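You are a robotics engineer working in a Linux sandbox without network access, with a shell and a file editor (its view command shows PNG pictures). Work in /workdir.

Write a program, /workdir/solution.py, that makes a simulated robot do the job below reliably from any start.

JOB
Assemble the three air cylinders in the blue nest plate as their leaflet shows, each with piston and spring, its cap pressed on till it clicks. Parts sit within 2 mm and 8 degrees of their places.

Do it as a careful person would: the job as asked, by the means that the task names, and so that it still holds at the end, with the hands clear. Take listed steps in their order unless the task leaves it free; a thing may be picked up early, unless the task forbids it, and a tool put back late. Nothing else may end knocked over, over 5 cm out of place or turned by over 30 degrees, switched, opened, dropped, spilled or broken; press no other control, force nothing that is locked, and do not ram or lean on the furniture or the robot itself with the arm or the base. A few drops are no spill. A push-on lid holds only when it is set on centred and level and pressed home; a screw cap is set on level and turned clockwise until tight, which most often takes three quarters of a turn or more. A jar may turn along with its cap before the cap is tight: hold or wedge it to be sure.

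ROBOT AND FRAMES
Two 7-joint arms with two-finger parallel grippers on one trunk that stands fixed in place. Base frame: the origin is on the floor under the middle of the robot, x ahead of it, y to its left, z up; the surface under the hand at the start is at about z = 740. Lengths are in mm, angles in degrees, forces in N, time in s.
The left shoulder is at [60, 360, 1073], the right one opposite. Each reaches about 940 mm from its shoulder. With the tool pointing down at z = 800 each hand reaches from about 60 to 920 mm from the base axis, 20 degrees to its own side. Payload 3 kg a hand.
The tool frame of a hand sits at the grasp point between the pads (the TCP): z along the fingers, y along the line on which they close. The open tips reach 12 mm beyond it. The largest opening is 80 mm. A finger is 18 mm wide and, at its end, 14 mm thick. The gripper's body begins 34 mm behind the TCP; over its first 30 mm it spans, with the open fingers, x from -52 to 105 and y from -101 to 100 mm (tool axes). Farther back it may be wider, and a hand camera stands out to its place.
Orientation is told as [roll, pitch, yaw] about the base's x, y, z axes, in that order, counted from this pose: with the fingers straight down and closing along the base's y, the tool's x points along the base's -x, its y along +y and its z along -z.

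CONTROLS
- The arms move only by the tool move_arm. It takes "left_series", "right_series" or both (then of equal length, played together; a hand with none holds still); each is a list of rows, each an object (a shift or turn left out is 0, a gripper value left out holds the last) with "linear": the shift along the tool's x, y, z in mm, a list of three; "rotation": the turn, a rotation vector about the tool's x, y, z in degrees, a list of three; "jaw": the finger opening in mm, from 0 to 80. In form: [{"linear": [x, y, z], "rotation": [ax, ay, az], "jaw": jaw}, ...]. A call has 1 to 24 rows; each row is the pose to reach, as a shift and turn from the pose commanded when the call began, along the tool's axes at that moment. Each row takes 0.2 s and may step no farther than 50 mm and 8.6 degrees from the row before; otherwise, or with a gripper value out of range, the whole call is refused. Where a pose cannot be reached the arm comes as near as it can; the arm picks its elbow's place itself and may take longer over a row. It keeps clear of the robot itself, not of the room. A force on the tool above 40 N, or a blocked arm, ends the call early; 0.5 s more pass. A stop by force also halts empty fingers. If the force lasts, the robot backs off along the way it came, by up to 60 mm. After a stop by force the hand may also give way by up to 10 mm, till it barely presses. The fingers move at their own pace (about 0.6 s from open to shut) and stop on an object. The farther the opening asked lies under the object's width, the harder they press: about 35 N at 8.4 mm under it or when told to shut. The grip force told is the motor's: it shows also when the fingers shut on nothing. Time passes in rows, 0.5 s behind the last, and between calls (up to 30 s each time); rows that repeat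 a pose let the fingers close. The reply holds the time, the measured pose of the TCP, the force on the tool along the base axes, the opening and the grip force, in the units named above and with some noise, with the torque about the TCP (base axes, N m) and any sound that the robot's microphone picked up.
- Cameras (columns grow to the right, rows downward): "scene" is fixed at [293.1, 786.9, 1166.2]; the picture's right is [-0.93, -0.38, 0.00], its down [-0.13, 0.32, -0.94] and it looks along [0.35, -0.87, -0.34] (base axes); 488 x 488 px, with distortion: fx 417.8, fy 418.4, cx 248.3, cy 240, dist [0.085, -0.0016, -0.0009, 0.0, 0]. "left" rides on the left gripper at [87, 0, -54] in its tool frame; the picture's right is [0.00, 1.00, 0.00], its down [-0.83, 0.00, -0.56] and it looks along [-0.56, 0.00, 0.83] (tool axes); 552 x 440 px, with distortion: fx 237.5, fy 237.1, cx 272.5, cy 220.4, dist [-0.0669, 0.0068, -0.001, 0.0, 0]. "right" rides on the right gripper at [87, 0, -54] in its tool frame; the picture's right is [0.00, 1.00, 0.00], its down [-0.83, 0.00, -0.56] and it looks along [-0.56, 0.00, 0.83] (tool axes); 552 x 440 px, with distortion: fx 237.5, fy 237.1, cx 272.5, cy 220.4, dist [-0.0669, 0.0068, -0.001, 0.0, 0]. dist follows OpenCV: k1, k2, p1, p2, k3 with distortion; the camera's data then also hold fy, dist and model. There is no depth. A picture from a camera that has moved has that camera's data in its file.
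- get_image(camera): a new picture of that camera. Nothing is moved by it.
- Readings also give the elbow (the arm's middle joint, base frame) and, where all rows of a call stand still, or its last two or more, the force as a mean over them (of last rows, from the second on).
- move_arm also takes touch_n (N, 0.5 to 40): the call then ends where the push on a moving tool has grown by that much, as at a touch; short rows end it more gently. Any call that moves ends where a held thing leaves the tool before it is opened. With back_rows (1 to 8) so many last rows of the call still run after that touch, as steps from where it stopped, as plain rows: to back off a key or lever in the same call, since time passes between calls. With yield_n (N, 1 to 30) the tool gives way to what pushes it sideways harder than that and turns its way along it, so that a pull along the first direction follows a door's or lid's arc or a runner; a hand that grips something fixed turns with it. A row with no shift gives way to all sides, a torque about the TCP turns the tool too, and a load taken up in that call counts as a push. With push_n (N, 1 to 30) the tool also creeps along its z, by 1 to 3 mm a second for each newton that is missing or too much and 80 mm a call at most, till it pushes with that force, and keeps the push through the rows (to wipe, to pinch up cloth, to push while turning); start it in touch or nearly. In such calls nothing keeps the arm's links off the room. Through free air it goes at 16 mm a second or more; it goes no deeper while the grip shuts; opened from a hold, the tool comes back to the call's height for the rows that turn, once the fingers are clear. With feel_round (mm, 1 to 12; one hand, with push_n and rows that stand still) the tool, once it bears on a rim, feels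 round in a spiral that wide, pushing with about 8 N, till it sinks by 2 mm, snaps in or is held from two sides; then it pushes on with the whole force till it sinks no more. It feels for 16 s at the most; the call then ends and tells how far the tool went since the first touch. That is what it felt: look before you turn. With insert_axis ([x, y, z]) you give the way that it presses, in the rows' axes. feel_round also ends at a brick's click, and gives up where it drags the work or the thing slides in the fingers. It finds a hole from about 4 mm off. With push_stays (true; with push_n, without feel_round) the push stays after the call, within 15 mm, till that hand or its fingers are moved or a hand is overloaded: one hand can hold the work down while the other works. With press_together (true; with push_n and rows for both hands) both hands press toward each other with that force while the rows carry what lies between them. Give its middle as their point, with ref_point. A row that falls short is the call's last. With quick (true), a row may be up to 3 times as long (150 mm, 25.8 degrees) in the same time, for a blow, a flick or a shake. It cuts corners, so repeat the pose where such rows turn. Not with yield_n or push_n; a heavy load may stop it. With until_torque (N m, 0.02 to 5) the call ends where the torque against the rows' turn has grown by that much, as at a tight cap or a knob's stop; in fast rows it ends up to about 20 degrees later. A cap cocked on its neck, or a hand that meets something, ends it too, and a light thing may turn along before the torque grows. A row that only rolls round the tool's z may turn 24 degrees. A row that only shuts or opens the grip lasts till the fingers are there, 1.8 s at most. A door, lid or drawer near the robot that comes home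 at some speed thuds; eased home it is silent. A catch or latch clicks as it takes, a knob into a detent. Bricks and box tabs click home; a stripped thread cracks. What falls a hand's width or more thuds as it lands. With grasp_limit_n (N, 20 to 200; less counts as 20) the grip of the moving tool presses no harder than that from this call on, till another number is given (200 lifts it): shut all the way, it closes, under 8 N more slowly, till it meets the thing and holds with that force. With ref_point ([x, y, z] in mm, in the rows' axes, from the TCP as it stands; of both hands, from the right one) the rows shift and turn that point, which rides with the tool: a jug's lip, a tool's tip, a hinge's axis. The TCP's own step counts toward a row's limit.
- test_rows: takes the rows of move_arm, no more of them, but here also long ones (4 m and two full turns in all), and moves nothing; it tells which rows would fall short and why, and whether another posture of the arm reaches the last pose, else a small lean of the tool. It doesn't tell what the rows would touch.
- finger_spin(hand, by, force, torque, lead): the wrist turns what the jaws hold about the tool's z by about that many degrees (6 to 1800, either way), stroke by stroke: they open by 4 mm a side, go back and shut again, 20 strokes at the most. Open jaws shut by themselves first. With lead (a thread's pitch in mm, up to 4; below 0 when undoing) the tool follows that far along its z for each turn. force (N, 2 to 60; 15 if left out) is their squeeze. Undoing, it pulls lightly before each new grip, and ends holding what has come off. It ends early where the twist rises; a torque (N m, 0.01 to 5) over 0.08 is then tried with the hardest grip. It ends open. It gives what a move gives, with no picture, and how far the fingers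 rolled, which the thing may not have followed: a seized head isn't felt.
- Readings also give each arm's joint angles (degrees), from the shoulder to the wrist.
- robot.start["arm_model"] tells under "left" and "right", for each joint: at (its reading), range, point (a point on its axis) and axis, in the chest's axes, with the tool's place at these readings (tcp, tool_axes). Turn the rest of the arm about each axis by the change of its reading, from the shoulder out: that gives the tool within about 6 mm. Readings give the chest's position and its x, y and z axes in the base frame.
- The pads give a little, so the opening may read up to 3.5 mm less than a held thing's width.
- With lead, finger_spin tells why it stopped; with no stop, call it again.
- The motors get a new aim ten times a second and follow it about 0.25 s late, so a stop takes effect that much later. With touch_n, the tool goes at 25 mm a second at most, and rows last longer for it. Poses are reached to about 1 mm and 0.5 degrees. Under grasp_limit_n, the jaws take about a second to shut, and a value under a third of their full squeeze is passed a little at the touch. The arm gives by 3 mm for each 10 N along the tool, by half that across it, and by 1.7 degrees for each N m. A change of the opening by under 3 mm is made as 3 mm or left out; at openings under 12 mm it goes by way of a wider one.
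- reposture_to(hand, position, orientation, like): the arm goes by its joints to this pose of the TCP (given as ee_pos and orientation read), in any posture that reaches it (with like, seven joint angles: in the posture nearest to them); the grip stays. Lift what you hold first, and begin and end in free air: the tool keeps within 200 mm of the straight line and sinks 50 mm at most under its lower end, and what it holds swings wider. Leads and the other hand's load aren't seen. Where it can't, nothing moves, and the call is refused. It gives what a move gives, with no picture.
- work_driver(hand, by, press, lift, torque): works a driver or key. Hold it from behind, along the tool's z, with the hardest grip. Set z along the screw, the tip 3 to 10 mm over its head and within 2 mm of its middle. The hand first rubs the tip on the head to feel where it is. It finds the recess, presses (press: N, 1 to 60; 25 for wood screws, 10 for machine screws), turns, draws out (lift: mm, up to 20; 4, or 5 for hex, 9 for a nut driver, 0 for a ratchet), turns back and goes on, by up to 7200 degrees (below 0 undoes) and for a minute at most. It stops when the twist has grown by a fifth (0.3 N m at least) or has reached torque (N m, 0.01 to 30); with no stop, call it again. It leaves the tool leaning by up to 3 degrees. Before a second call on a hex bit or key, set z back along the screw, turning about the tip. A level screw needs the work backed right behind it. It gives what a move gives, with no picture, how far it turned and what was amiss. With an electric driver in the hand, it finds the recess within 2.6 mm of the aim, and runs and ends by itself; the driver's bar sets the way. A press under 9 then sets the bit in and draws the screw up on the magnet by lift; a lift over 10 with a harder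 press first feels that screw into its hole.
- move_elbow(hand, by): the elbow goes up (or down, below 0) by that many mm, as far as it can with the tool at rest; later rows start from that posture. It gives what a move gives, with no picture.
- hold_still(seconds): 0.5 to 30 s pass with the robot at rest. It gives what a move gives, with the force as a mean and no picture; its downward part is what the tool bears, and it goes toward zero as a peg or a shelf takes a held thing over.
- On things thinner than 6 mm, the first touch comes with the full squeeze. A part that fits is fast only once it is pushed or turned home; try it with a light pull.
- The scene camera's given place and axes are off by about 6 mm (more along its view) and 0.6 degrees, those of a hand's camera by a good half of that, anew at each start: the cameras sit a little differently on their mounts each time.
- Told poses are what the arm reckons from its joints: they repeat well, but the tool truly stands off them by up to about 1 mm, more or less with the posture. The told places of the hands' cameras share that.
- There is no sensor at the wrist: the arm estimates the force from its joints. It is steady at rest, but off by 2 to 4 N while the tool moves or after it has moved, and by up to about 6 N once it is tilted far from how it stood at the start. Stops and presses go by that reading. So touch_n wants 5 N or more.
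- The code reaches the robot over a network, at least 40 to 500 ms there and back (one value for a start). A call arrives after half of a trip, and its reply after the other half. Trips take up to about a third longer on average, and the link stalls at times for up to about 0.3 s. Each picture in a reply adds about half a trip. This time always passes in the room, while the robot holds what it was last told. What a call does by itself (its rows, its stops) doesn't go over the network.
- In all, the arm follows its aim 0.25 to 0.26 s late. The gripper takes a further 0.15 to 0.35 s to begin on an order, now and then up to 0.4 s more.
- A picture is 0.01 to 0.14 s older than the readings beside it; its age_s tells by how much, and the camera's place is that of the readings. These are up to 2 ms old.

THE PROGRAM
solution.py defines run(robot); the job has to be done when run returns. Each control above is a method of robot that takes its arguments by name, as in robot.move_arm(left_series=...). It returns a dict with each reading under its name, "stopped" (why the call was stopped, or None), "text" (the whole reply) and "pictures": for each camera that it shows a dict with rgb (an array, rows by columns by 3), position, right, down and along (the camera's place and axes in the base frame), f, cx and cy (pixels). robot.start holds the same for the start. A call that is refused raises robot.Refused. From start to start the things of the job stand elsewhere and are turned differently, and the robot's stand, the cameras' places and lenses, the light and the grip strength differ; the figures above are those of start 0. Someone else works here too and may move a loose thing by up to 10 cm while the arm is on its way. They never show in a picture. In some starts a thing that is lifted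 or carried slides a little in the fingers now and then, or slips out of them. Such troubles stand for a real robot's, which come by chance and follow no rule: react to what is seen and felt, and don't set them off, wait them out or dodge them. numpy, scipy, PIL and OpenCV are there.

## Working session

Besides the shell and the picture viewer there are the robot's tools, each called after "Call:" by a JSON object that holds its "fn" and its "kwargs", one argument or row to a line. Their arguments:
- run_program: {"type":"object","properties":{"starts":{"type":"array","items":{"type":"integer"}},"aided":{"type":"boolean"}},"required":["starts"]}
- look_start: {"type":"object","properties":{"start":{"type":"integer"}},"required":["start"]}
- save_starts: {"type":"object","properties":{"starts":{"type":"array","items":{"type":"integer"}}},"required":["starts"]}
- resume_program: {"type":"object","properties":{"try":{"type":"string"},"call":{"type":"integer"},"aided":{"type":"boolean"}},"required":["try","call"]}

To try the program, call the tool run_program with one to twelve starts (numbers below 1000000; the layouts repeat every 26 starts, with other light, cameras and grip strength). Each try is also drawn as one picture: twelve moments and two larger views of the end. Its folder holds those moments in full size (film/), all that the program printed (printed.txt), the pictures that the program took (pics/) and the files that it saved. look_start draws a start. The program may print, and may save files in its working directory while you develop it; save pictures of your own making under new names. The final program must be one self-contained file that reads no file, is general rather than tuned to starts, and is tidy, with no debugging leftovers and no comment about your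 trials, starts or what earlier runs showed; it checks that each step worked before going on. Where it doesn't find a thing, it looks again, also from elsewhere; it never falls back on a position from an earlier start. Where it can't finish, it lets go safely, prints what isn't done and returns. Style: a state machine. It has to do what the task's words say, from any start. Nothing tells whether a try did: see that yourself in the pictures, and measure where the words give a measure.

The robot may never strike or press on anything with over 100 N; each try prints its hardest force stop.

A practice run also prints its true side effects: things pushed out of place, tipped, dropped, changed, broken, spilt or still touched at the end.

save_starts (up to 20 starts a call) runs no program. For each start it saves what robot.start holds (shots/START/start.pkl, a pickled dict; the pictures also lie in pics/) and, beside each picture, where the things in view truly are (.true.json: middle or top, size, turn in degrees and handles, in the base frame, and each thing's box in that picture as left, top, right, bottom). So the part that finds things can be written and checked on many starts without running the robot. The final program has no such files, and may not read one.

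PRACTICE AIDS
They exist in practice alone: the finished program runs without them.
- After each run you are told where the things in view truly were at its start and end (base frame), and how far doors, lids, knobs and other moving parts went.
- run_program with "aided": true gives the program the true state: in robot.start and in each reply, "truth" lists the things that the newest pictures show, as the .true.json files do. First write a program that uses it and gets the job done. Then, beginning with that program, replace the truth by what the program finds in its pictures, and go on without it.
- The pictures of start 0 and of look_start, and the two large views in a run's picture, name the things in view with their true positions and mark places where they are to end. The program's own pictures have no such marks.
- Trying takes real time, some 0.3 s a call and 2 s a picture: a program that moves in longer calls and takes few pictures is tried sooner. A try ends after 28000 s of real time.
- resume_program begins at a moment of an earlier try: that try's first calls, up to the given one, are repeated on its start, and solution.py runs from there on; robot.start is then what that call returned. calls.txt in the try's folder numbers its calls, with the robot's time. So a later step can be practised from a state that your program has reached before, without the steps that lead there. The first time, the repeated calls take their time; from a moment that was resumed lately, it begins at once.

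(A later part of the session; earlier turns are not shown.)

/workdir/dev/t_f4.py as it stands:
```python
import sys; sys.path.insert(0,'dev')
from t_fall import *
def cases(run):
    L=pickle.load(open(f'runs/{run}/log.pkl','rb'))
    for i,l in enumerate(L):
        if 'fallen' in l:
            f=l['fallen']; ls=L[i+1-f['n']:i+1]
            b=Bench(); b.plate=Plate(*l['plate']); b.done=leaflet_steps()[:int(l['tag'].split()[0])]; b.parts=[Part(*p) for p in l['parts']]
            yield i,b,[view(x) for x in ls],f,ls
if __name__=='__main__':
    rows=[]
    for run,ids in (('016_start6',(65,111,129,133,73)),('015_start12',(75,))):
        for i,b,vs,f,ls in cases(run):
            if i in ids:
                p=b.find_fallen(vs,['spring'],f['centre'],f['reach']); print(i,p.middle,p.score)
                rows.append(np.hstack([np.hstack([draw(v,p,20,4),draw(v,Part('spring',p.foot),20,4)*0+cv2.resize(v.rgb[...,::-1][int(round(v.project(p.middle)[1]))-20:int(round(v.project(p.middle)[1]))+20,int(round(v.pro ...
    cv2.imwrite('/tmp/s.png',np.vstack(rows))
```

```bash
cd /workdir && cat src/g_job.py
```

```text
# ---------------------------------------------------------------- the job

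NUDGES = [np.zeros(3)] + [radius * direction(angle) for radius, count in ((0.8, 6), (1.5, 8))
                          for angle in np.linspace(0, 360, count, endpoint=False)]


class Job:
    """The state machine. Each state is a method that gives the next state, or None at the end."""

    def __init__(self, robot):
        self.robot = robot
        self.hands = [Hand(robot, side) for side in ("left", "right")]
        self.hand = self.hands[0]
        self.bench = Bench()
        self.steps = leaflet_steps()
        self.tries = Counter()
        self.views, self.suspects, self.missed = [], [], []
        self.part = self.leans = self.plan = self.opening = self.target = self.trouble = None
        self.recovering = False

    @property
    def step(self):
        return self.steps[len(self.bench.done)]

    def run(self):
        state = self.survey
        while state:
            try:
                state = state()
            except Slipped:
                state = self.let_go_of_nothing
            except (Blocked, self.robot.Refused):
                state = self.back_off

    def count(self, what):
        """Counts a try of some kind at the present step; gives its number."""
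        self.tries[what, len(self.bench.done)] += 1
        return self.tries[what, len(self.bench.done)]

    def tell(self, news):
        print(f"{str(self.step).capitalize()}: {news}.")

    def fail(self, trouble):
        self.trouble = trouble
        return self.finish

    # -- getting about

    def use(self, hand):
        """Makes this the working hand, with the other one out of its way."""
        for other in self.hands:
            if other is not hand and flat_distance(other.position, other.park.position) > 10:
                self.hand = other
                self.travel(other.park)
        self.hand = hand

    def use_hand_near(self, place):
        self.use(min(self.hands, key=lambda hand: max(flat_distance(place, hand.shoulder), 650) - (hand is self.hand)))

    def travel(self, goal, rests=1):
        """Takes the hand, high above the parts, to a pose or over it."""
        hand, bench = self.hand, self.bench
        hand.rise(goal.lean)
        if hand.wound_up:
            hand.unwind()
        goal = goal.raised(hand.safe_height(goal.lean))
        for pose in (bench.way_round(hand, hand.pose, goal) if bench.plate else []) + [goal]:
            hand.go(pose, rests=rests if pose is goal else 1, stride=25.0 if hand.load else 40.0)

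    def lower(self, place, heights, tip=lambda hand: hand.foot):
        """Brings the held part's foot down to each height in turn, steering it onto the plumb line through a place.

        Gives False if something was touched on the way.
        """
        hand = self.hand
        for z in heights:
            error = at_height(place, z) - tip(hand)
            aside = np.hypot(*error[:2])
            error[:2] *= np.clip(1 - 0.2 / max(aside, 0.1), 0, 0.6 if aside < 1.5 else 1)
            if not hand.move(hand.pose.moved(error), stride=1.5 if error[2] > -25 else 5.0, rests=2, touch_n=6):
                return False
        return True

    def open_and_rise(self):
        hand = self.hand
        width, hand.load = hand.load.shape.width, None
        hand.set_jaws(width + 12)
        hand.rise()

    # -- looking

    def look_from(self, pose, rests=3):
        self.travel(pose, rests)
        return self.hand.look()

    def hide_load(self, view):
        if self.hand.load:
            view.hide(view.tcp + self.hand.load.body @ view.axes.T, 6)
        return view

    def look_over(self, points):
        """Pictures from high above each of these places that the working hand can get near."""
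        hand = self.hand
        poses = [self.bench.viewpoint(hand, at_height(p, TABLE), 885.0, hand.facing(p), slant=6.0) for p in points]
        return [self.hide_load(self.look_from(pose)) for pose in poses if pose]

    def look_around(self, centre):
        return self.look_over([centre + shift for shift in [0 * UP] + [95 * direction(a) for a in (45, 135, 225, 315)]])

    def look_closely(self, place, z):
        """Pictures of a place from several sides."""
        hand = self.hand
        poses = [self.bench.viewpoint(hand, place, z, hand.facing(place) + swing, slant=slant)
                 for swing, slant in ((-80, 24.0), (-20, 10.0), (20, 30.0), (80, 24.0))]
        return [self.look_from(pose) for pose in poses if pose]

    # -- states that find things

    def survey(self):
        """Looks over the whole table and finds the leaflet and the plate."""
        shift = 30.0 * (self.count("survey") - 1)
        if shift > 60:
            return self.fail("the nest plate was not found")
        self.views = []
        for hand, lanes in zip(self.hands, ((470, 300, 130), (-380, -210, -40))):
            self.use(hand)
            hand.set_jaws(80)
            for k, y in enumerate(lanes):
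                for x in (450, 600, 750)[::-1 if k % 2 else 1]:
                    self.views.append(self.look_from(Pose(np.array([x - shift, y, 890.0 + shift]), 0.0), rests=1))
        self.bench.leaflet = find_leaflet(self.views)
        self.bench.plate = seek_plate(self.views, *AREA)
        return self.take_bearings if self.bench.plate else self.survey

    def take_bearings(self):
        """Looks at the far side of the table, calibrates both cameras on the plate, and finds the parts."""
        bench, first_seen = self.bench, self.bench.plate
        for hand, lanes in zip(self.hands[::-1], ((-60, -200, -340), (440, 320, 200, 80))):
            self.use(hand)
            self.views += self.look_over([np.array([bench.leaflet.foot[0] - 70, y, TABLE]) for y in lanes])
            if not any(self.calibrate_camera() for _ in range(4)):
                return self.survey
        bench.plate, plate = first_seen, bench.plate
        bench.note(self.views, *AREA)
        bench.plate = plate
        return self.choose

    def calibrate_camera(self):
        hand, bench = self.hand, self.bench
        centre = bench.plate.centre
        ahead = hand.facing(centre)
        stations = ((70, 0, 20, 0, 850), (0, 0, 20, 70, 850), (0, -22, 10, 0, 850), (0, 0, 30, 0, 820),
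                    (0, 22, 60, 0, 860), (0, 0, 20, -70, 850), (-70, 0, 20, 0, 850), (0, 0, 40, 0, 890))
        for back in np.arange(0.0, 400, 15):
            middle = at_height(centre, 0.25 * back) - back * direction(ahead)
            poses = [Pose(middle + turn((ahead + swing) * UP) @ place, np.clip(ahead + swing, -125, 125), lean)
                     for swing, lean, *place in stations]
            if all(hand.reaches(pose) and pose.clearance(80, bench.leaflet.body) > 15 for pose in poses):
                break
        views = [self.look_from(pose) for pose in poses]
        for guess in filter(None, (seek_plate(views, centre[:2] - 120, centre[:2] + 120), bench.plate)):
            plate, support = calibrate(views, guess, POCKETS)
            if np.median(support) > 0.7:
                bench.plate = plate
                return flat_distance(plate.centre, centre) < 30
        hand.mount.value = np.zeros(7)
        return False

    def miss(self, part):
        """Notes that a part is not where it should be, and goes to look for it."""
        if part in self.bench.parts:
            self.bench.parts.remove(part)
        if not part.sure:
            return self.choose
        self.tell("looking for the part")
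        self.bench.lost[part.kind] += 1
        self.missed.append(part)
        return self.search

    def search(self):
        """Looks around the place where a part went missing."""
        if self.count("search") > 10:
            return self.fail("a part could not be found")
        bench, centre = self.bench, at_height(self.missed[-1].foot, TABLE)
        self.use_hand_near(centre)
        self.hand.set_jaws(80)
        views = self.look_around(centre)
        if views:
            bench.find_plate(views, 120)
            bench.note(views, centre[:2] - SEARCH_REACH, centre[:2] + SEARCH_REACH)
        self.suspects = bench.suspects([centre], SEARCH_REACH)
        return self.seek_fallen

    def seek_fallen(self):
        """Looks closely at the next place where a lost part may lie, and plans how to take it."""
        bench = self.bench
        if not (self.suspects and bench.lost):
            return self.choose
        place, kinds = self.suspects.pop(0) + 10 * UP, list(bench.lost)
        self.use_hand_near(place)
        for z, reach in ((830.0, 65), (815.0, 14)):
            views = self.look_closely(place, z)
            part = bench.find_fallen(views, kinds, place, reach) if views else None
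            if part is None:
                return self.seek_fallen
            place, kinds = part.middle, [part.kind]
        bench.parts = [other for other in bench.parts if other.sure or flat_distance(other.foot, place) > 30]
        for hand in sorted(self.hands, key=lambda hand: hand is not self.hand):
            for self.plan, self.opening, self.part in islice(bench.recoveries(hand, part), 0, 120, 8):
                self.use(hand)
                if hand.gets_to(self.plan):
                    bench.lost -= Counter([part.kind])
                    self.recovering = True
                    return self.grasp
        return self.seek_fallen

    def search_everywhere(self):
        """Looks over the whole table again, from other places than before."""
        bench, shift = self.bench, 40.0 * (self.count("everywhere") - 1)
        if shift > 40:
            return self.fail("a part could not be found")
        views = []
        for hand, lanes in zip(self.hands, ((510, 370, 230, 90), (-430, -300, -170, -40))):
            self.use(hand)
            hand.set_jaws(80)
            views += self.look_over([np.array([x - shift, y - shift, TABLE]) for k, y in enumerate(lanes)
                                     for x in (340, 460, 580, 700, 810)[::-1 if k % 2 else 1]])
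        bench.find_plate(views, 300)
        bench.dismissed = []
        bench.note(views, *AREA)
        if not any(part.kind == self.step.kind and part.sure for part in bench.parts):
            bench.lost |= Counter([self.step.kind])
        places = [part.foot for part in self.missed[::-1] if part.kind in bench.lost]
        self.suspects = bench.suspects(places[:3] + [bench.plate.centre], np.inf)
        return self.seek_fallen

    # -- states that fetch a part

    def seat(self):
        return at_height(self.bench.plate.pocket(self.step.colour), self.step.release)

    def fitting_pose(self, hand, leans):
        return self.bench.grasp(hand, SHAPES[self.step.kind], self.seat(), leans, but=self.step.colour)

    def choose(self):
        """Picks the part and the hand for the next step."""
        bench = self.bench
        if len(bench.done) == len(self.steps):
            return self.finish
        if self.count("step") > 20:
            return self.fail("it failed too often")
        choices = []
        for hand in self.hands:
            fitting = self.fitting_pose(hand, LEANS[:2])
            for part in (part for part in bench.parts if part.kind == self.step.kind):
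                direct = fitting and bench.grasp(hand, part.shape, part.foot, [fitting.lean], but=part)
                grasp = direct or bench.grasp(hand, part.shape, part.foot, LEANS, but=part)
                if grasp:
                    cost = (300 * (not direct) + 40 * grasp.lean + 60 * (hand is not self.hand)
                            + 0.5 * flat_distance(part.foot, hand.shoulder) + 20000 * max(0.6 - part.score, 0))
                    choices.append((cost, hand, part, [grasp.lean] if direct else LEANS, grasp))
        if not choices:
            hemmed_in = [part for part in bench.parts if part.kind == self.step.kind and part.sure]
            if not hemmed_in:
                return self.search_everywhere
            bench.parts.remove(hemmed_in[0])
            bench.lost[self.step.kind] += 1
            self.suspects = [hemmed_in[0].foot]
            return self.seek_fallen
        _, hand, self.part, self.leans, self.plan = min(choices, key=lambda choice: choice[0])
        self.use(hand)
        return self.inspect_part

    def inspect_part(self):
        """Looks at the chosen part from close by, for its exact place and the best way to take it."""
        hand, bench, part = self.hand, self.bench, self.part
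        for _ in range(2):
            pose = bench.viewpoint(hand, part.foot + part.shape.rings[0][1] * UP, SAFE_HEIGHT + 15, self.plan.yaw)
            if pose is None:
                break
            view = self.look_from(pose)
            foot, score = locate(view, part.shape, part.foot, 7)
            least = part.shape.likely + (0.25 - 0.01 * max(view.slant(foot) - 22, 0)) * (part.kind == "spring")
            if score < least or not colour_fits(part.kind, face_colour(view, part.shape, foot)):
                bench.dismissed.append(part)
                return self.miss(part)
            part.foot, part.score = foot, max(score, 0.7)
            plan, self.plan = self.plan, bench.grasp(hand, part.shape, foot, self.leans, but=part, view=view)
            if self.plan is None:
                return self.choose
            if abs(self.plan.yaw - plan.yaw) < 35:
                break
        self.opening, self.recovering = part.shape.width + 12, False
        return self.grasp

    def grasp(self):
        """Takes the part, and notes how it sits in the fingers."""
        hand, part, plan, opening = self.hand, self.part, self.plan, self.opening
        z = plan.position[2]
        self.travel(plan)
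        hand.set_jaws(opening)
        if not self.lower(plan.position, (z + 12, z + 5, z + 2, z), lambda hand: hand.position):
            if hand.position[2] > z + 1.5:
                return self.miss(part)
            hand.move(hand.pose.moved(0.7 * UP))
        hand.set_jaws(0)
        if not -3.5 < hand.opening - part.shape.width < (5 if part.fallen else 1.5):
            hand.set_jaws(opening)
            return self.miss(part)
        view = hand.look()
        if not part.fallen:
            seen, score = locate(view, part.shape, part.foot, 3)
            if score > 0.6:
                hand.middle = np.clip((seen - view.tcp) @ view.axes[:, 1], -0.7, 0.7)
        grip = (part.foot - view.tcp) @ view.axes
        grip[1] = hand.middle
        hand.load = Load(part.shape, grip, unit(part.axis @ view.axes * [1, 0, 1]), plan.lean, hand.opening, view)
        hand.clicked = False
        self.bench.parts = [other for other in self.bench.parts if other is not part]
        hand.rise()
        return self.set_down if self.recovering else self.carry

    def carry(self):
        """Takes the part to the plate, and finds the exact place that it goes to."""
        hand, bench, step, lean = self.hand, self.bench, self.step, self.hand.load.lean
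        self.plan = self.fitting_pose(hand, [lean]) if lean < LEANS[2] else None
        seat = at_height(self.seat(), HOUSING_SEAT)
        shape = POCKET if step.kind in POCKETS else HOUSING
        pose = self.plan and bench.viewpoint(hand, seat + shape.height * UP, hand.safe_height(lean),
                                             self.plan.yaw, lean, 17.0 + lean, hand.opening, swings=False)
        if pose is None:
            return self.set_down
        view = self.look_from(pose)
        if hand.load.has_slid(view):
            self.tell("it has slid in the fingers")
            return self.set_down
        plate, support = fit_plate(self.hide_load(view), bench.plate, bench.empty_pockets)
        if support < 0.5 or flat_distance(plate.pocket(step.colour), seat) > 5:
            return self.follow_plate
        bench.plate = plate
        self.target, score = locate(view, shape, at_height(self.seat(), HOUSING_SEAT), 2.5)
        return self.insert if score > shape.likely - 0.08 else self.follow_plate

    def follow_plate(self):
        """Looks for the plate, which is not where it was."""
        if self.count("plate") > 4:
            return self.fail("the plate or a housing in it was not found again")
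        centre = self.bench.plate.centre
        views = self.look_around(centre) + self.look_around(centre - 130 * direction(self.hand.facing(centre)))
        if views:
            self.bench.find_plate(views, 150)
        return self.carry if self.hand.load else self.check

    def set_down(self):
        """Stands the held part on a bare spot, from which it can be taken afresh and brought to the plate."""
        hand, bench = self.hand, self.bench
        takers = [other for other in self.hands if self.fitting_pose(other, LEANS[:2])] or [hand]
        spots = [spot for spot in bench.bare_spots(hand.handy if self.part.fallen else hand.position)
                 if flat_distance(spot, hand.shoulder) < 720
                 and any(flat_distance(spot, other.shoulder) < 720 for other in takers)]
        for lean, spot in product((hand.load.landing()[0], hand.load.lean), spots[:80]):
            plan = bench.put_down(hand, spot, lean)
            if plan and hand.gets_to(plan):
                break
        else:
            return self.fail("there is no free place to set a part down")
        self.travel(plan)
        self.lower(spot, (TABLE + 12, TABLE - 6))
        part = Part(self.part.kind, at_height(hand.foot, TABLE))
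        bench.parts.append(part)
        bench.dismissed = [other for other in bench.dismissed if flat_distance(other.foot, spot) > 20]
        self.open_and_rise()
        return self.finish if self.trouble else self.seek_fallen

    # -- states that fit a part

    def insert(self):
        """Lowers the part into its place, and tries a little to each side where it meets a rim."""
        hand, step = self.hand, self.step
        for nudge in NUDGES:
            place = self.target + nudge
            hand.go(hand.pose.moved(at_height(place - hand.foot, 0.0)), stride=15.0, rests=2)
            heights = [gate + above for gate in step.gates for above in (7.5, 5.5, 3.5, 1.8)
                       if gate + above < hand.foot[2] - 0.5]
            if self.lower(place, heights):
                self.lower(place, [step.release - 1.0 * (step.kind != "spring")])
            if hand.foot[2] < step.release + 1.8:
                if step.kind == "cap":
                    return self.press
                self.open_and_rise()
                return self.check
            hand.move(hand.pose.moved(7.5 * UP), rests=2)
            if hand.load.has_slid(hand.look()):
                break
        self.tell("it does not go in")
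        self.suspects = [at_height(self.target, TABLE)]
        return self.set_down

    def push_till_click(self):
        hand = self.hand
        for force in (18, 24, 30):
            if not hand.clicked:
                hand.move(hand.pose.moved(-16 * UP), stride=1.0, touch_n=force)
                hand.move(hand.pose.moved(1.5 * UP))

    def press(self):
        """Presses the cap home until it clicks: in the grip, else with the fingertips on both sides of the rod."""
        hand = self.hand
        if self.count("press") > 3:
            return self.fail("the cap does not click")
        if hand.load:
            self.push_till_click()
            self.open_and_rise()
        else:
            above = at_height(self.target, self.step.seat + CAP.height + 15)
            self.travel(Pose(above, hand.pose.yaw))
            hand.set_jaws(15)
            self.lower(above, (above[2] + 8, above[2]), lambda hand: hand.position)
            self.push_till_click()
        return self.check

    def check(self):
        """Looks whether the part is in its place; from other sides too, if it doesn't seem so."""
        hand, bench, step = self.hand, self.bench, self.step
        yaw = hand.pose.yaw
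        for swing in (0, 50, -50):
            pose = bench.viewpoint(hand, at_height(self.seat(), step.seat + 10), SAFE_HEIGHT + 20, yaw + swing)
            view = self.look_from(pose or hand.pose)
            plate, support = fit_plate(view, bench.plate, bench.empty_pockets)
            if support < 0.4 or flat_distance(plate.pocket(step.colour), self.seat()) > 5:
                return self.follow_plate
            self.target = plate.pocket(step.colour)
            if step.shows_in(view, self.target):
                if step.kind == "cap" and not hand.clicked:
                    return self.press
                bench.done.append(step)
                return self.choose
        return self.miss(Part(step.kind, self.target))

    # -- states that deal with trouble

    def let_go_of_nothing(self):
        """The part has slipped out; over its place it may have fallen into it."""
        hand = self.hand
        part, hand.load = Part(self.part.kind, hand.foot), None
        self.tell("it has slipped out of the fingers")
        hand.take_stock()
        hand.rise()
        hand.set_jaws(80)
        if part.kind == self.step.kind and flat_distance(part.foot, self.seat()) < 30:
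            return self.check
        return self.miss(part)

    def back_off(self):
        """The hand has met something, or fell short."""
        hand, times = self.hand, self.count("blocked")
        if times > 4:
            return self.report if times > 6 else self.fail("the arm is blocked")
        hand.take_stock()
        hand.move(hand.pose.moved(40 * UP + 40 * unit(at_height(hand.shoulder - hand.position, 0.0))))
        hand.unwind()
        if self.bench.foreign is None:
            return self.survey
        return self.set_down if hand.load else self.choose

    def finish(self):
        """Ends with the hand empty and high above the table."""
        hand, plate = self.hand, self.bench.plate
        if hand.load and self.count("last set-down") == 1:
            return self.set_down
        pose = plate and self.bench.viewpoint(hand, plate.centre, 940.0, hand.facing(plate.centre), slant=30.0)
        self.travel(pose or hand.park)
        return self.report

    def report(self):
        left = self.steps[len(self.bench.done):]
        if left:
            print(f"Stopped: {self.trouble}. Not fitted: {', '.join(map(str, left))}.")
        else:
            print("All three cylinders are assembled.")


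def run(robot):
    Job(robot).run()
```

```bash
cd /workdir && cat src/a_head.py src/f_bench.py
```

```text
"""Assembles three air cylinders in their nest plate, in the order that the leaflet shows.

All lengths are in mm, angles in degrees and forces in N, in the robot's base frame.
"""
from collections import Counter
from dataclasses import dataclass, field
from functools import cached_property
from itertools import combinations, islice, permutations, product

import cv2
import numpy as np
from scipy.spatial.transform import Rotation

TABLE = 740.0
UP = np.array([0.0, 0.0, 1.0])


def unit(v):
    return v / np.maximum(np.linalg.norm(v, axis=-1, keepdims=True), 1e-9)


def direction(angle):
    return np.array([np.cos(np.radians(angle)), np.sin(np.radians(angle)), 0.0])


def bearing(v):
    return float(np.degrees(np.arctan2(v[1], v[0])))


def wrap(angle):
    return (angle + 180.0) % 360.0 - 180.0


def flat_distance(a, b):
    return float(np.hypot(a[0] - b[0], a[1] - b[1]))


def at_height(p, z):
    return np.array([p[0], p[1], z], float)


def turn(rotvec):
    return Rotation.from_rotvec(rotvec, degrees=True).as_matrix()


def tool_axes(orientation):
    return Rotation.from_euler("xyz", orientation, degrees=True).as_matrix() @ np.diag([-1.0, 1.0, -1.0])



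# ---------------------------------------------------------------- what is on the table

AREA = np.array([290.0, -480.0]), np.array([910.0, 600.0])
BORE_FLOOR = HOUSING_SEAT + 3
PISTONS = ("white", "brass")
SEARCH_REACH = 135.0
LEANS = (0.0, 8.0, 14.0, 20.0, 25.0)
SWINGS = np.arange(-100.0, 101, 10)


@dataclass(frozen=True)
class Step:
    """One part's way into one cylinder. Heights are those of the part's foot."""
    colour: str
    kind: str
    gates: tuple        # where it has to pass a rim or a rod's tip
    release: float      # where the fingers let it go
    seat: float         # where it ends up

    def __str__(self):
        name = "piston" if self.kind in PISTONS else "housing" if self.kind in POCKETS else self.kind
        return f"{name} of the {self.colour} cylinder"

    def shows_in(self, view, pocket):
        """Whether a picture shows the part in its place over this pocket."""
        outer, z = (CAP, self.seat) if self.kind == "cap" else (HOUSING, HOUSING_SEAT)
        foot, score = locate(view, outer, at_height(pocket, z), 3)
        if score < outer.likely - 0.08 or flat_distance(foot, pocket) > 2.2:
            return False
        if SHAPES[self.kind] is outer:
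            return colour_fits(self.kind, face_colour(view, outer, foot))
        if self.kind == "spring":
            return coil_in_bore(view, at_height(foot, self.seat)) > COIL_IN_BORE.likely
        return best_place([view], ROD_IN_BORE, at_height(foot, self.seat), 1.5, 0.5)[1] > ROD_IN_BORE.likely


def leaflet_steps():
    top, floor = HOUSING_SEAT + HOUSING.height, BORE_FLOOR
    rod_tip = floor + SHAPES["white"].height
    return ([Step(c, c, (PLATE_TOP,), HOUSING_SEAT, HOUSING_SEAT) for c in POCKETS]
            + [Step(c, "brass" if c == "black" else "white", (top - 4,), floor, floor) for c in POCKETS]
            + [Step(c, "spring", (rod_tip,), top - 2, floor + 6) for c in POCKETS]
            + [Step(c, "cap", (rod_tip, top), top - 3.3, top - 3.5) for c in POCKETS])


def grasp_pose(shape, foot, yaw, lean):
    """The pose in which the pads hold a part that stands at this foot point."""
    depth = shape.height - shape.tips
    pinch = foot + (shape.height - depth / 2 + 4.5 * np.sin(np.radians(abs(lean)))) * UP
    return Pose(pinch - (12 - depth / 2) * Pose(foot, yaw, lean).axes[:, 2], yaw, lean)


class Bench:
    """The plate, the leaflet and the parts, and the poses that keep a hand clear of them."""

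    def __init__(self):
        self.plate = self.leaflet = None
        self.parts, self.done = [], []
        self.lost = Counter()       # the kinds of the parts that have gone missing
        self.dismissed = []         # the parts that a close look did not bear out
        self.grid = level_grid(*AREA, TABLE + 3, 1.5)
        self.clutter = np.ones(self.grid.shape[:2], np.float32)
        self.foreign = None         # the mask of the things that don't belong to the job

    @property
    def empty_pockets(self):
        return [colour for colour in POCKETS if all(step.colour != colour for step in self.done)]

    def open_bores(self, near, reach):
        """The fitted housings within `reach` of a place that have no piston yet: colour and middle of the floor."""
        fitted = Counter(step.colour for step in self.done)
        floors = [(colour, at_height(self.plate.pocket(colour), BORE_FLOOR)) for colour in POCKETS]
        return [(colour, floor) for colour, floor in floors
                if fitted[colour] == 1 and flat_distance(floor, near) < reach]

    def fitted(self, but=None):
        return [Part(step.kind, at_height(self.plate.pocket(step.colour), step.seat))
                for step in self.done if step.colour != but]

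    def is_open(self, point):
        return self.plate.gap(point) > 4 and not self.leaflet.covers(point)

    def find_plate(self, views, reach):
        """Takes the plate's pose anew from these pictures, if they show it within `reach` of where it was."""
        centre = self.plate.centre[:2]
        fits = [(view, *fit_plate(view, guess, self.empty_pockets))
                for guess in filter(None, (self.plate, seek_plate(views, centre - reach, centre + reach)))
                for view in views if view.sees_around(guess.centre, 40)]
        fits = [(support, plate) for view, plate, support in fits if support > 0.65 and plate.right_way_round(view)]
        if fits:
            self.plate = max(fits, key=lambda fit: fit[0])[1]

    def note(self, views, low, high):
        """Takes anew from these pictures what stands within a rectangle."""
        low, high = np.maximum(low, AREA[0]), np.minimum(high, AREA[1])
        before = Counter(part.kind for part in self.parts if part.sure)
        found = [part for part in find_parts(views, low - 10, high + 10, self.is_open)
                 if not any(part.kind == other.kind and flat_distance(part.foot, other.foot) < 4
                            for other in self.dismissed)]
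        self.parts = found + [part for part in self.parts
                              if (np.any(part.foot[:2] < low) or np.any(part.foot[:2] > high))
                              and all(flat_distance(part.foot, other.foot) > 12 for other in found)]
        after = Counter(part.kind for part in self.parts if part.sure)
        needed = Counter(step.kind for step in leaflet_steps()[len(self.done):])
        self.lost = (self.lost + before - after) & (needed - after)
        (c0, r0), (c1, r1) = (np.round((corner - AREA[0]) / 1.5).astype(int) for corner in (low, high))
        self.clutter[r0:r1, c0:c1] = from_above(views, self.grid[r0:r1, c0:c1], stand_out)[..., 0]
        if self.foreign is None:
            self.foreign = self.unexplained()

    def unexplained(self):
        """The mask of what stands out on the table and is neither a thin line nor a known thing."""
        mask = cv2.morphologyEx((cv2.blur(self.clutter, (5, 5)) > 0.3).astype(np.uint8), cv2.MORPH_OPEN,
                                cv2.getStructuringElement(cv2.MORPH_ELLIPSE, (7, 7))) > 0
        for part in self.parts:
            if part.sure:
                mask &= np.linalg.norm(self.grid - part.foot, axis=-1) > part.shape.radius + 14
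        return mask & (self.plate.gap(self.grid) > 14) & (self.grid[..., 0] < self.leaflet.foot[0] + 20)

    def suspects(self, losses, reach):
        """Where a part may lie that was lost at one of some places: where something new shows, or right there."""
        fresh = self.unexplained() & (cv2.dilate(self.foreign.astype(np.uint8), np.ones((9, 9), np.uint8)) == 0)
        fresh &= np.abs(self.grid - losses[0]).max(-1) < reach
        _, _, sizes, centres = cv2.connectedComponentsWithStats(fresh.astype(np.uint8))
        blobs = [at_height(AREA[0] + 1.5 * centre, TABLE) for centre in centres[1:][sizes[1:, 4] > 25]]
        pockets = [self.plate.pocket(colour) for colour in POCKETS if self.plate.gap(np.array(losses)).min() < 80]
        blobs, pockets = (sorted(places, key=lambda p: flat_distance(p, losses[0])) for places in (blobs, pockets))
        places = []
        for place in blobs[:1] + losses + blobs[1:4] + pockets:
            if all(flat_distance(place, other) > 40 for other in places):
                places.append(at_height(place, TABLE))
        return places

    def find_fallen(self, views, kinds, centre, reach):
        """The best guess at a part of one of these kinds that lies within `reach` of a place; None if there is none."""
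        known = self.fitted() + [part for part in self.parts if part.sure]
        relief = Relief(centre, self.plate, known)
        grid = level_grid(centre[:2] - reach - 30, centre[:2] + reach + 30, TABLE + 6, 1.5)
        cues = cv2.dilate(cv2.blur(from_above(views, grid, stand_out), (5, 5)), np.ones((5, 5), np.uint8))
        grid[..., 2] = relief.under(grid)
        off = np.linalg.norm((grid - centre)[..., :2], axis=-1)
        likely = (off < 10) | (off < reach) & ((cues > 0.3) | (self.plate.gap(grid) < 12))
        fits = []
        for kind in kinds:
            possible = ~self.leaflet.covers(grid)
            if kind == "spring":
                possible &= ~lies_flat(views, grid)
                for part in known:
                    possible &= np.linalg.norm((grid - part.foot)[..., :2], axis=-1) > 9
            if np.any(likely & possible):
                standing = kind == "spring" and fit_standing_spring(views, grid[likely & possible])
                fits.append(standing or fit_fallen(views, kind, relief, grid, likely, possible))
        fits = [part for part in fits
                if part.score > (0.36 if part.kind == "spring" and self.lies_apart(part.middle) else 0.48)]
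        fits += [fit_wedged_piston(views, kind, relief, floor)
                 for kind in kinds if kind in PISTONS for _, floor in self.open_bores(centre, reach + 5)]
        return max(filter(None, fits), key=lambda part: part.score, default=None)

    def lies_apart(self, point):
        """Whether a place is well away from the plate and from the things that don't belong to the job."""
        gaps = np.linalg.norm((self.grid[self.foreign] - point)[:, :2], axis=1)
        return min(self.plate.gap(point), gaps.min(initial=np.inf)) > 15

    def obstacles(self, but=None, lean=0.0):
        """Points on everything that is known, but for one loose part or one cylinder with the plate under it.

        For a hand that leans so far that its body comes low, the things that don't belong to the job count too.
        """
        bodies = [self.leaflet.body] + [part.body for part in self.parts + self.fitted(but) if part is not but]
        if not -12 < lean <= max(LEANS):
            bodies += [self.grid[::3, ::3][self.foreign[::3, ::3]] + z * UP for z in (10, 28, 46)]
        return np.vstack(bodies + ([] if but in POCKETS else [self.plate.body]))

    def roomiest(self, hand, poses, opening, obstacles, view=None):
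        """Of these poses the one with most room for the open hand and the least strain; None if there is none."""
        choices = []
        for pose in filter(hand.reaches, poses):
            room = pose.clearance(opening, obstacles)
            if room > 2:
                cost = abs(pose.yaw - hand.facing(pose.position)) / 100 + pose.lean / 8 + 4 * max(1 - room / 10, 0)
                choices.append((cost + (3 * self.underfoot(view, pose, opening) if view else 0), pose))
        return min(choices, key=lambda choice: choice[0])[1] if choices else None

    def grasp(self, hand, shape, foot, leans, but=None, view=None):
        """The best pose for the open hand around an upright part."""
        poses = [grasp_pose(shape, foot, hand.facing(foot) + swing, lean) for lean in leans for swing in SWINGS]
        return self.roomiest(hand, poses, shape.width + 12, self.obstacles(but), view)

    def put_down(self, hand, spot, lean):
        """The best pose for the hand with its load on this spot of the table.

        A part that can only be laid on its side is turned top first to the robot, as it is best stood up from there.
        """
        load, facing = hand.load, hand.facing(spot)
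        poses = [Pose(spot, facing + swing, lean) for swing in SWINGS]
        if tilt_of(poses[0].axes @ load.axis) > load.shape.steady + 5:
            poses = [pose for pose in poses if pose.axes @ load.axis @ direction(facing) < 0.05]
        poses = [pose.moved(at_height(-pose.axes @ load.grip, sag(load.body, lean))) for pose in poses]
        return self.roomiest(hand, poses, load.shape.width + 12, self.obstacles(lean=lean))

    def recoveries(self, hand, fallen):
        """The ways for a hand to take a fallen part: pose, opening and part; first those that stand it up best."""
        shape, facing = fallen.shape, hand.facing(fallen.foot)
        for colour, floor in self.open_bores(fallen.foot, 5):
            if fallen.kind in PISTONS and fallen.foot[2] < floor[2] + 14:
                yield from self.straightening(hand, fallen, colour, floor)
                return
        skews = (0, -20, 20) + (-45, 45, -70, 70, 90) * (shape is SPRING)
        turns = [(facing + wrap(bearing(fallen.axis) + skew + half - facing), skew)
                 for skew in skews for half in (0, 180)]
        if abs(tilt_of(fallen.axis) - 90) > 68:
            turns = [(facing + swing, 0) for swing in SWINGS]
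        ways_up = [fallen]
        if shape is SPRING:
            ways_up.append(Part(fallen.kind, fallen.foot + shape.height * fallen.axis, fallen.score, -fallen.axis))
        choices = []
        for part, (yaw, skew), lean in product(ways_up, turns, np.arange(-45.0, 31, 5)):
            axes = Pose(part.foot, yaw, lean).axes
            opening = shape.width + 7 + min(abs(skew), 20) / (3 if shape is not SPRING else 10)
            axis = unit(part.axis @ axes * [1, 0, 1])
            if abs(yaw - facing) > 101 or skew and lean not in (-15, 0, 15):
                continue
            for hold, x, z in product(shape.height - np.array([4, 8, 12.5]), (-4, 0, 4), (4, 6.5, 8.5, 10, 11.5)):
                load = Load(shape, np.array([x, 0, z]) - hold * axis, axis, lean)
                pose = Pose(part.foot + hold * part.axis - axes @ [x, 0, z], yaw, lean)
                if pose.position[2] - sag(HAND_CORNERS, lean) > TABLE + 0.9 and load.bite > 3.5 and hold > 3:
                    cost = 200 + abs(skew) if skew else load.landing()[1]
                    cost += 0.2 * abs(lean) + 5 * max(9 - load.bite, 0) + abs(yaw - facing) / 20 + (abs(x) + z) / 4
                    choices.append((cost, pose, opening, part))
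        obstacles = {lean: self.obstacles(lean=lean) for lean in np.arange(-45.0, 31, 5)}
        for _, pose, opening, part in sorted(choices, key=lambda choice: choice[0]):
            if hand.reaches(pose) and pose.clearance(opening, obstacles[pose.lean]) > 0.8:
                yield pose, opening, part

    def straightening(self, hand, piston, colour, floor):
        """The grasp that pushes a piston upright in its bore as the fingers close, so that it doesn't jam."""
        facing = hand.facing(floor)
        opening = 2 * flat_distance(piston.foot + piston.shape.height * piston.axis, floor) + piston.shape.width + 10
        poses = [grasp_pose(piston.shape, floor, facing + wrap(bearing(piston.axis) + side - facing), 0.0)
                 for side in (-90, 90)]
        pose = self.roomiest(hand, poses, opening, self.obstacles(colour))
        return [(pose, opening, Part(piston.kind, floor))] if pose else []

    def way_round(self, hand, start, goal):
        """Poses that lead from one pose to another off the leaflet and, with a load, little over the plate."""
        def cost(way):
            legs = [(a, b, flat_distance(a.position, b.position)) for a, b in zip([start] + way, way + [goal])]
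            passed = [(a.toward(b, share), length / 12)
                      for a, b, length in legs for share in np.arange(0.04, 1, 1 / 12)]
            margin = hand.load.shape.radius + 5 if hand.load else 0
            return sum(length * (1 + 4 * (self.plate.gap(pose.position) < margin)
                                 + 100 * (pose.clearance(80, self.leaflet.body) < 5)) for pose, length in passed)

        half = start.toward(goal, 0.5)
        corners = [self.plate.centre + turn(self.plate.yaw * UP) @ np.r_[(PLATE_HALF + 30) * signs, 0]
                   for signs in product((-1, 1), repeat=2) if hand.load]
        corners = [Pose(at_height(corner, half.position[2]), half.yaw, half.lean) for corner in corners]
        corners = [pose for pose in corners if hand.reaches(pose.moved(30 * UP)) and pose.position[0] > AREA[0][0]]
        drawn_back = [pose.moved(min(self.leaflet.foot[0] - 130 - pose.position[0], 0) * direction(0))
                      for pose in (start, goal)]
        return min([[], drawn_back] + [list(way) for count in (1, 2) for way in permutations(corners, count)], key=cost)

    @staticmethod
    def underfoot(view, pose, opening):
        """How much stands out in a picture where the open fingers would come down (0 to 1)."""
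        grid = level_grid((-45, -75), (45, 75), 0.0, 1.5)
        clutter = stand_out(sample(view.smooth, view.project(
            at_height(pose.position, TABLE + 8) + grid @ turn(pose.yaw * UP).T)))[..., 0]
        beside = np.abs(grid[..., 1]) - opening / 2
        return clutter[(np.abs(grid[..., 0]) < 12) & (beside > 0) & (beside < 18)].mean()

    def viewpoint(self, hand, point, z, yaw, lean=0.0, slant=17.0, opening=80.0, swings=True):
        """The pose with the TCP at z or above from which the camera sees a point most nearly at this slant."""
        choices = []
        for swing in SWINGS if swings else [0.0]:
            camera = Pose(point, yaw + swing, lean).axes @ CAMERA_PLACE
            for rise in (0.0, 20.0, 45.0):
                for more in np.arange(0.0, 46.0 - slant, 4.0):
                    back = (z + rise + camera[2] - point[2]) * np.tan(np.radians(slant + more))
                    position = at_height(point - back * direction(yaw + swing) - camera, z + rise)
                    choices.append((more + 0.12 * abs(swing) + 0.15 * rise, Pose(position, yaw + swing, lean)))
        obstacles = self.obstacles()
        obstacles = obstacles[obstacles[:, 2] > SAFE_HEIGHT - 5]
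        return next((pose for _, pose in sorted(choices, key=lambda choice: choice[0])
                     if hand.reaches(pose) and pose.clearance(opening, obstacles) > 10), None)

    def bare_spots(self, near):
        """Places on the table with nothing around them, the roomy and the near ones first."""
        room = 1.5 * cv2.distanceTransform((cv2.blur(self.clutter, (5, 5)) < 0.3).astype(np.uint8), cv2.DIST_L2, 5)
        spots, room = self.grid[::10, ::10].reshape(-1, 3) - 3 * UP, room[::10, ::10].ravel()
        room = np.minimum(room + 25, self.plate.gap(spots))
        for part in self.parts:
            room = np.minimum(room, np.linalg.norm(spots - part.foot, axis=1) - part.shape.radius)
        inside = (spots[:, 0] > 350) & (spots[:, 0] < self.leaflet.foot[0] - 110) & (np.abs(spots[:, 1]) < 380)
        cost = np.linalg.norm(spots[:, :2] - near[:2], axis=1) - 5 * np.minimum(room, 80)
        chosen = []
        for k in np.argsort(cost):
            if inside[k] and room[k] > 50 and all(flat_distance(spots[k], other) > 25 for other in chosen):
                chosen.append(spots[k])
        return chosen
```

```bash
cd /workdir && cat dev/t_plan2.py | head -80; cat src/e_hand.py; ls runs/029_start74/pics | sed -n '180,200p'
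```

```text
import sys; sys.path.insert(0,'dev')
from t_f4 import *
def bench_of(run,i):
    L=pickle.load(open(f'runs/{run}/log.pkl','rb'))
    M={l['hand']:l['mount'] for l in L}
    for l in L: l['mount']=M[l['hand']]
    vs=[view(l) for l in L[:41] if l['tag'].endswith('survey') or l['pos'][2]>880 and l['pos'][0]>700]
    b=Bench(); b.leaflet=find_leaflet(vs); b.plate=Plate(*L[41]['plate']); b.note(vs,*AREA)
    b.plate=Plate(*L[i]['plate']); b.parts=[Part(*p) for p in L[i]['parts']]; b.done=leaflet_steps()[:int(L[i]['tag'].split()[0])]
    class Rb: start=pickle.load(open('shots/8/start.pkl','rb'))
    return b,Hand(Rb,'left'),Hand(Rb,'right')
if __name__=='__main__':
    b,hl,hr=bench_of('016_start6',133)
    print([(p.kind,p.foot[:2],round(p.score,2)) for p in b.parts if flat_distance(p.foot,[349,81])<150])
    p=Part('spring',np.array([349,81,746.4])-5.75*direction(81),.37,direction(81))
    b.parts=[q for q in b.parts if q.sure]
    for h in (hl,hr):
        for pose,o,q in islice(b.recoveries(h,p),0,120,20): print(h.side,pose.position,round(pose.yaw),pose.lean)


# ---------------------------------------------------------------- the hands

SAFE_HEIGHT = TABLE + 60.0


class Slipped(Exception):
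    """The part that a hand held has left it."""


class Blocked(Exception):
    """A hand did not get where it was sent."""


def hand_boxes(opening):
    """One half of the hand, as boxes in the tool frame."""
    pad = opening / 2
    return np.array([[(-10, pad, -8), (10, pad + 16, 12)],          # fingertip
                     [(-11, pad, -34), (11, pad + 27, -8)],         # finger root
                     [(-32, 0, -110), (32, 102, -34)],              # body
                     [(-52, 0, -110), (0, 50, -34)],                # its back
                     [(0, 0, -110), (108, 20, -45)],                # camera
                     [(-70, 0, -300), (70, 90, -110)]])             # wrist


HAND_CORNERS = np.array([corner for box in hand_boxes(0) for corner in product(*box.T)])


def sag(points, lean):
    """How far the lowest of some points of the tool frame lies below the TCP when the tool leans."""
    lean = np.radians(lean)
    return np.max(points[:, [0, 2]] @ np.array([np.sin(lean), np.cos(lean)]), axis=0)


@dataclass(frozen=True, eq=False)
class Pose:
    """A tool pose. The camera trails behind the bearing `yaw`; the fingers lean ahead by `lean`."""
    position: np.ndarray
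    yaw: float
    lean: float = 0.0

    @cached_property
    def axes(self):
        return tool_axes((0.0, -self.lean, self.yaw))

    def moved(self, shift):
        return Pose(self.position + shift, self.yaw, self.lean)

    def raised(self, z):
        return self.moved(max(z - self.position[2], 0.0) * UP)

    def toward(self, other, share):
        return Pose(self.position + share * (other.position - self.position),
                    self.yaw + share * (other.yaw - self.yaw), self.lean + share * (other.lean - self.lean))

    def clearance(self, opening, points):
        """The least distance between the hand and these points."""
        boxes = hand_boxes(opening)
        local = (points - self.position) @ self.axes
        local[:, 1] = np.abs(local[:, 1])
        local = local[np.all(np.abs(local[:, :2]) < 150, 1)]
        gaps = np.maximum(boxes[:, None, 0] - local, local - boxes[:, None, 1]).clip(0)
        return np.linalg.norm(gaps, axis=-1).min(initial=40.0)


@dataclass
class Load:
    """A part in a hand."""
    shape: Shape
    grip: np.ndarray        # its foot in the tool frame
    axis: np.ndarray        # its axis in the tool frame
    lean: float             # the lean of the tool at the grasp
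    width: float = 0.0      # the opening that it was gripped at
    view: View = None       # the hand camera's picture right after the grasp

    @cached_property
    def body(self):
        return self.grip + self.shape.body @ frames(self.axis)

    @property
    def bite(self):
        """The length of the part that lies between the pads."""
        _, low, high = self.shape.tiers[-1]
        x, _, z = (self.grip + np.arange(low + 0.25, high, 0.5)[:, None] * self.axis).T
        return 0.5 * np.sum(np.clip((11.8 - z) / 3, 0, 1) * np.clip((9 - np.abs(x)) / 2, 0, 1))

    def landing(self):
        """The lean at which to put the part down: as upright as the hand allows, else on its side; and its cost."""
        leans = self.lean + np.arange(-100.0, 101, 4)
        leans = leans[np.abs(leans + 6) < 55]
        tilts = np.degrees(np.arccos(np.clip(-sag(self.axis[None], leans), -1, 1)))
        costs = np.where(tilts < self.shape.steady, tilts, 100 + np.abs(tilts - self.shape.lying))
        costs += 0.2 * np.abs(leans) + 500 * (sag(self.body, leans) < sag(HAND_CORNERS, leans) + 0.7)
        return leans[np.argmin(costs)], costs.min()

    def has_slid(self, later):
        """Whether a later picture shows the part elsewhere in the fingers."""
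        first = self.view
        mask = np.zeros_like(first.clear)
        foot = first.tcp + first.axes @ self.grip
        for radius, *ends in self.shape.tiers:
            rims = np.vstack([ring_edges(foot + z * UP, radius + 0.5, np.arange(0.0, 360, 15))[:, :3] for z in ends])
            cv2.fillConvexPoly(mask, cv2.convexHull(np.round(first.project(rims)).astype(np.int32)), 1)
        shifts = np.arange(-14, 14.1, 0.5)
        before = first.grain[rows, columns]
        after = sample(later.grain, np.stack(np.broadcast_arrays(columns, rows + shifts[:, None]), -1))
        likeness = np.sum(before * after, (1, 2)) / np.sqrt(np.sum(before ** 2) * np.sum(after ** 2, (1, 2)))
        return abs(shifts[np.argmax(likeness)]) > 1 or likeness.max() < 0.35


class Hand:
    """One arm with its gripper and camera. Places are told as its camera reckons them."""

    def __init__(self, robot, side):
        self.robot, self.side = robot, side
        self.shoulder = np.array([60.0, 360.0 if side == "left" else -360.0, 1073.0])
        self.park = Pose(np.array([330.0, self.shoulder[1] * 560 / 360, 960.0]), 0.0)
        self.handy = np.array([470.0, self.shoulder[1] / 2, TABLE])
        self.reply = robot.start
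        self.bias = np.zeros(3)
        self.mount = Mount(side, (robot.start["pictures"][side]["position"] - self.position) @ self.axes)
        self.middle = 0.0
        self.load = None
        self.clicked = False
        self.aim, self.aim_axes = self.position, self.axes
        self.pose = Pose(self.position, self.read("orientation")[2], -self.read("orientation")[1])

    def read(self, name):
        return np.array(self.reply[f"{self.side}_{name}"], float)

    @property
    def position(self):
        return self.read("ee_pos") + self.bias

    @property
    def axes(self):
        return tool_axes(self.read("orientation"))

    @property
    def opening(self):
        return float(self.read("grip_width"))

    @property
    def foot(self):
        """Where the foot of the held part is, at the height of its lowest point."""
        return at_height(self.position + self.axes @ self.load.grip,
                         self.position[2] + np.min(self.load.body @ self.axes[2]))

    def safe_height(self, lean):
        """The height of the TCP at which the hand and its load pass over all that is on the table."""
        return SAFE_HEIGHT + max(sag(HAND_CORNERS, lean) + 3, sag(self.load.body, lean) if self.load else 0)

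    def facing(self, point):
        return bearing(point - self.shoulder)

    def reaches(self, pose):
        """Whether the wrist stays within the arm's length and its last joint within range."""
        flange = self.shoulder - (pose.position - 210 * pose.axes[:, 2])
        along = flange @ pose.axes[:, 2]
        stretch = np.hypot(along, np.linalg.norm(flange - along * pose.axes[:, 2]) - 88)
        return stretch < 708 and abs(pose.yaw - self.facing(pose.position)) < 101 and abs(pose.yaw) < 130

    def rows(self, poses):
        return [{"linear": ((pose.position - self.aim) @ self.aim_axes).tolist(),
                 "rotation": Rotation.from_matrix(self.aim_axes.T @ pose.axes).as_rotvec(degrees=True).tolist()}
                for pose in poses]

    def gets_to(self, pose):
        """Asks the robot whether the arm can come down on a pose from above."""
        above = pose.raised(self.safe_height(pose.lean))
        start = self.pose.raised(above.position[2])
        rows = self.rows([start.toward(above, share) for share in (0.0, 0.3, 0.6, 1.0)] + [pose])
        return "fall short" not in self.robot.test_rows(**{f"{self.side}_series": rows})["text"]

    def send(self, rows, **options):
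        self.reply = self.robot.move_arm(**{f"{self.side}_series": rows}, **options)
        heard = [line for line in self.reply["text"].splitlines() if line.startswith("heard")]
        self.clicked |= any(word in line for line in heard for word in ("snap", "click"))
        if self.load and self.opening < self.load.width - 3.5:
            raise Slipped
        return not self.reply["stopped"]

    def move(self, goal, stride=35.0, rests=1, **options):
        """Goes straight to a pose; gives False if a touch ended the move early."""
        start = Pose(self.aim, self.pose.yaw, self.pose.lean)
        turning = np.hypot(goal.yaw - start.yaw, goal.lean - start.lean)
        count = int(max(np.linalg.norm(goal.position - start.position) / stride, turning / 7.0)) + 1
        way = [start.toward(goal, (k + 1) / count) for k in range(count)] + [goal] * rests
        for first in range(0, len(way), 24):
            poses = way[first:first + 24]
            through = False
            try:
                through = self.send(self.rows(poses), **options)
            finally:
                if through:
                    self.pose, self.aim, self.aim_axes = poses[-1], poses[-1].position, poses[-1].axes
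                else:
                    self.take_stock()
            if not through:
                return False
        return True

    def take_stock(self):
        """Takes the measured pose for the commanded one."""
        _, pitch, yaw = self.read("orientation")
        if np.degrees(Rotation.from_matrix(self.aim_axes.T @ self.axes).magnitude()) > 0.8:
            self.aim_axes = self.axes
            self.pose = Pose(self.position, yaw, -pitch)
        self.aim = self.position
        self.pose = Pose(self.aim, self.pose.yaw, self.pose.lean)

    def go(self, goal, **options):
        """Goes through free air to a pose and makes sure that it is there."""
        for _ in range(4):
            self.move(goal, **options)
            twist = np.degrees(Rotation.from_matrix(goal.axes.T @ self.axes).magnitude())
            if np.linalg.norm(self.position - goal.position) < 1.5 and twist < 0.8:
                return
            if np.linalg.norm(self.read("ft_force")) > 20 or "its limit" in (self.reply["stopped"] or ""):
                break
            self.take_stock()
        raise Blocked

    def rise(self, lean=0.0):
        """Goes straight up till it is safe to move about, also at another lean."""
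        z = max(self.safe_height(lean), self.safe_height(self.pose.lean))
        if self.position[2] < z - 2:
            self.go(self.pose.raised(z), stride=15.0)

    def easy_joints(self, pose):
        """Roughly the joint angles of the elbow-up posture for a pose."""
        way, facing = (-1 if self.side == "left" else 1), self.facing(pose.position)
        return np.array([way * facing, 0, 0, 130, 0, 50, way * (facing - pose.yaw)])

    @property
    def wound_up(self):
        """Whether the shoulder's joints have drifted against each other toward the ends of their ranges."""
        return np.abs(self.read("joint angles") - self.easy_joints(self.pose))[[0, 2]].max() > 95

    def unwind(self):
        """Brings the arm back to its elbow-up posture, high over the table and well away from the leaflet."""
        self.move(self.pose.moved(np.array([min(560 - self.position[0], 0), 0, max(930 - self.position[2], 0)])))
        goal = Pose(at_height(self.handy, 970.0), self.facing(self.handy))
        self.reply = self.robot.reposture_to(hand=self.side, position=goal.position.tolist(),
                                             orientation=[0.0, 0.0, goal.yaw], like=self.easy_joints(goal).tolist())
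        self.take_stock()

    def set_jaws(self, opening):
        self.send([{"jaw": float(opening)}])

    def look(self):
        picture = self.robot.get_image(camera=self.side)["pictures"][self.side]
        view = View(picture, self.axes, self.opening, self.mount)
        change = view.tcp - self.position
        self.bias, self.aim = self.bias + change, self.aim + change
        return view
1106_right.png
1109_right.json
1109_right.png
1111_right.json
1111_right.png
1113_right.json
1113_right.png
1117_right.json
1117_right.png
1119_right.json
1119_right.png
1121_right.json
1121_right.png
1123_right.json
1123_right.png
1125_right.json
1125_right.png
1127_right.json
1127_right.png
1129_right.json
1129_right.png
```

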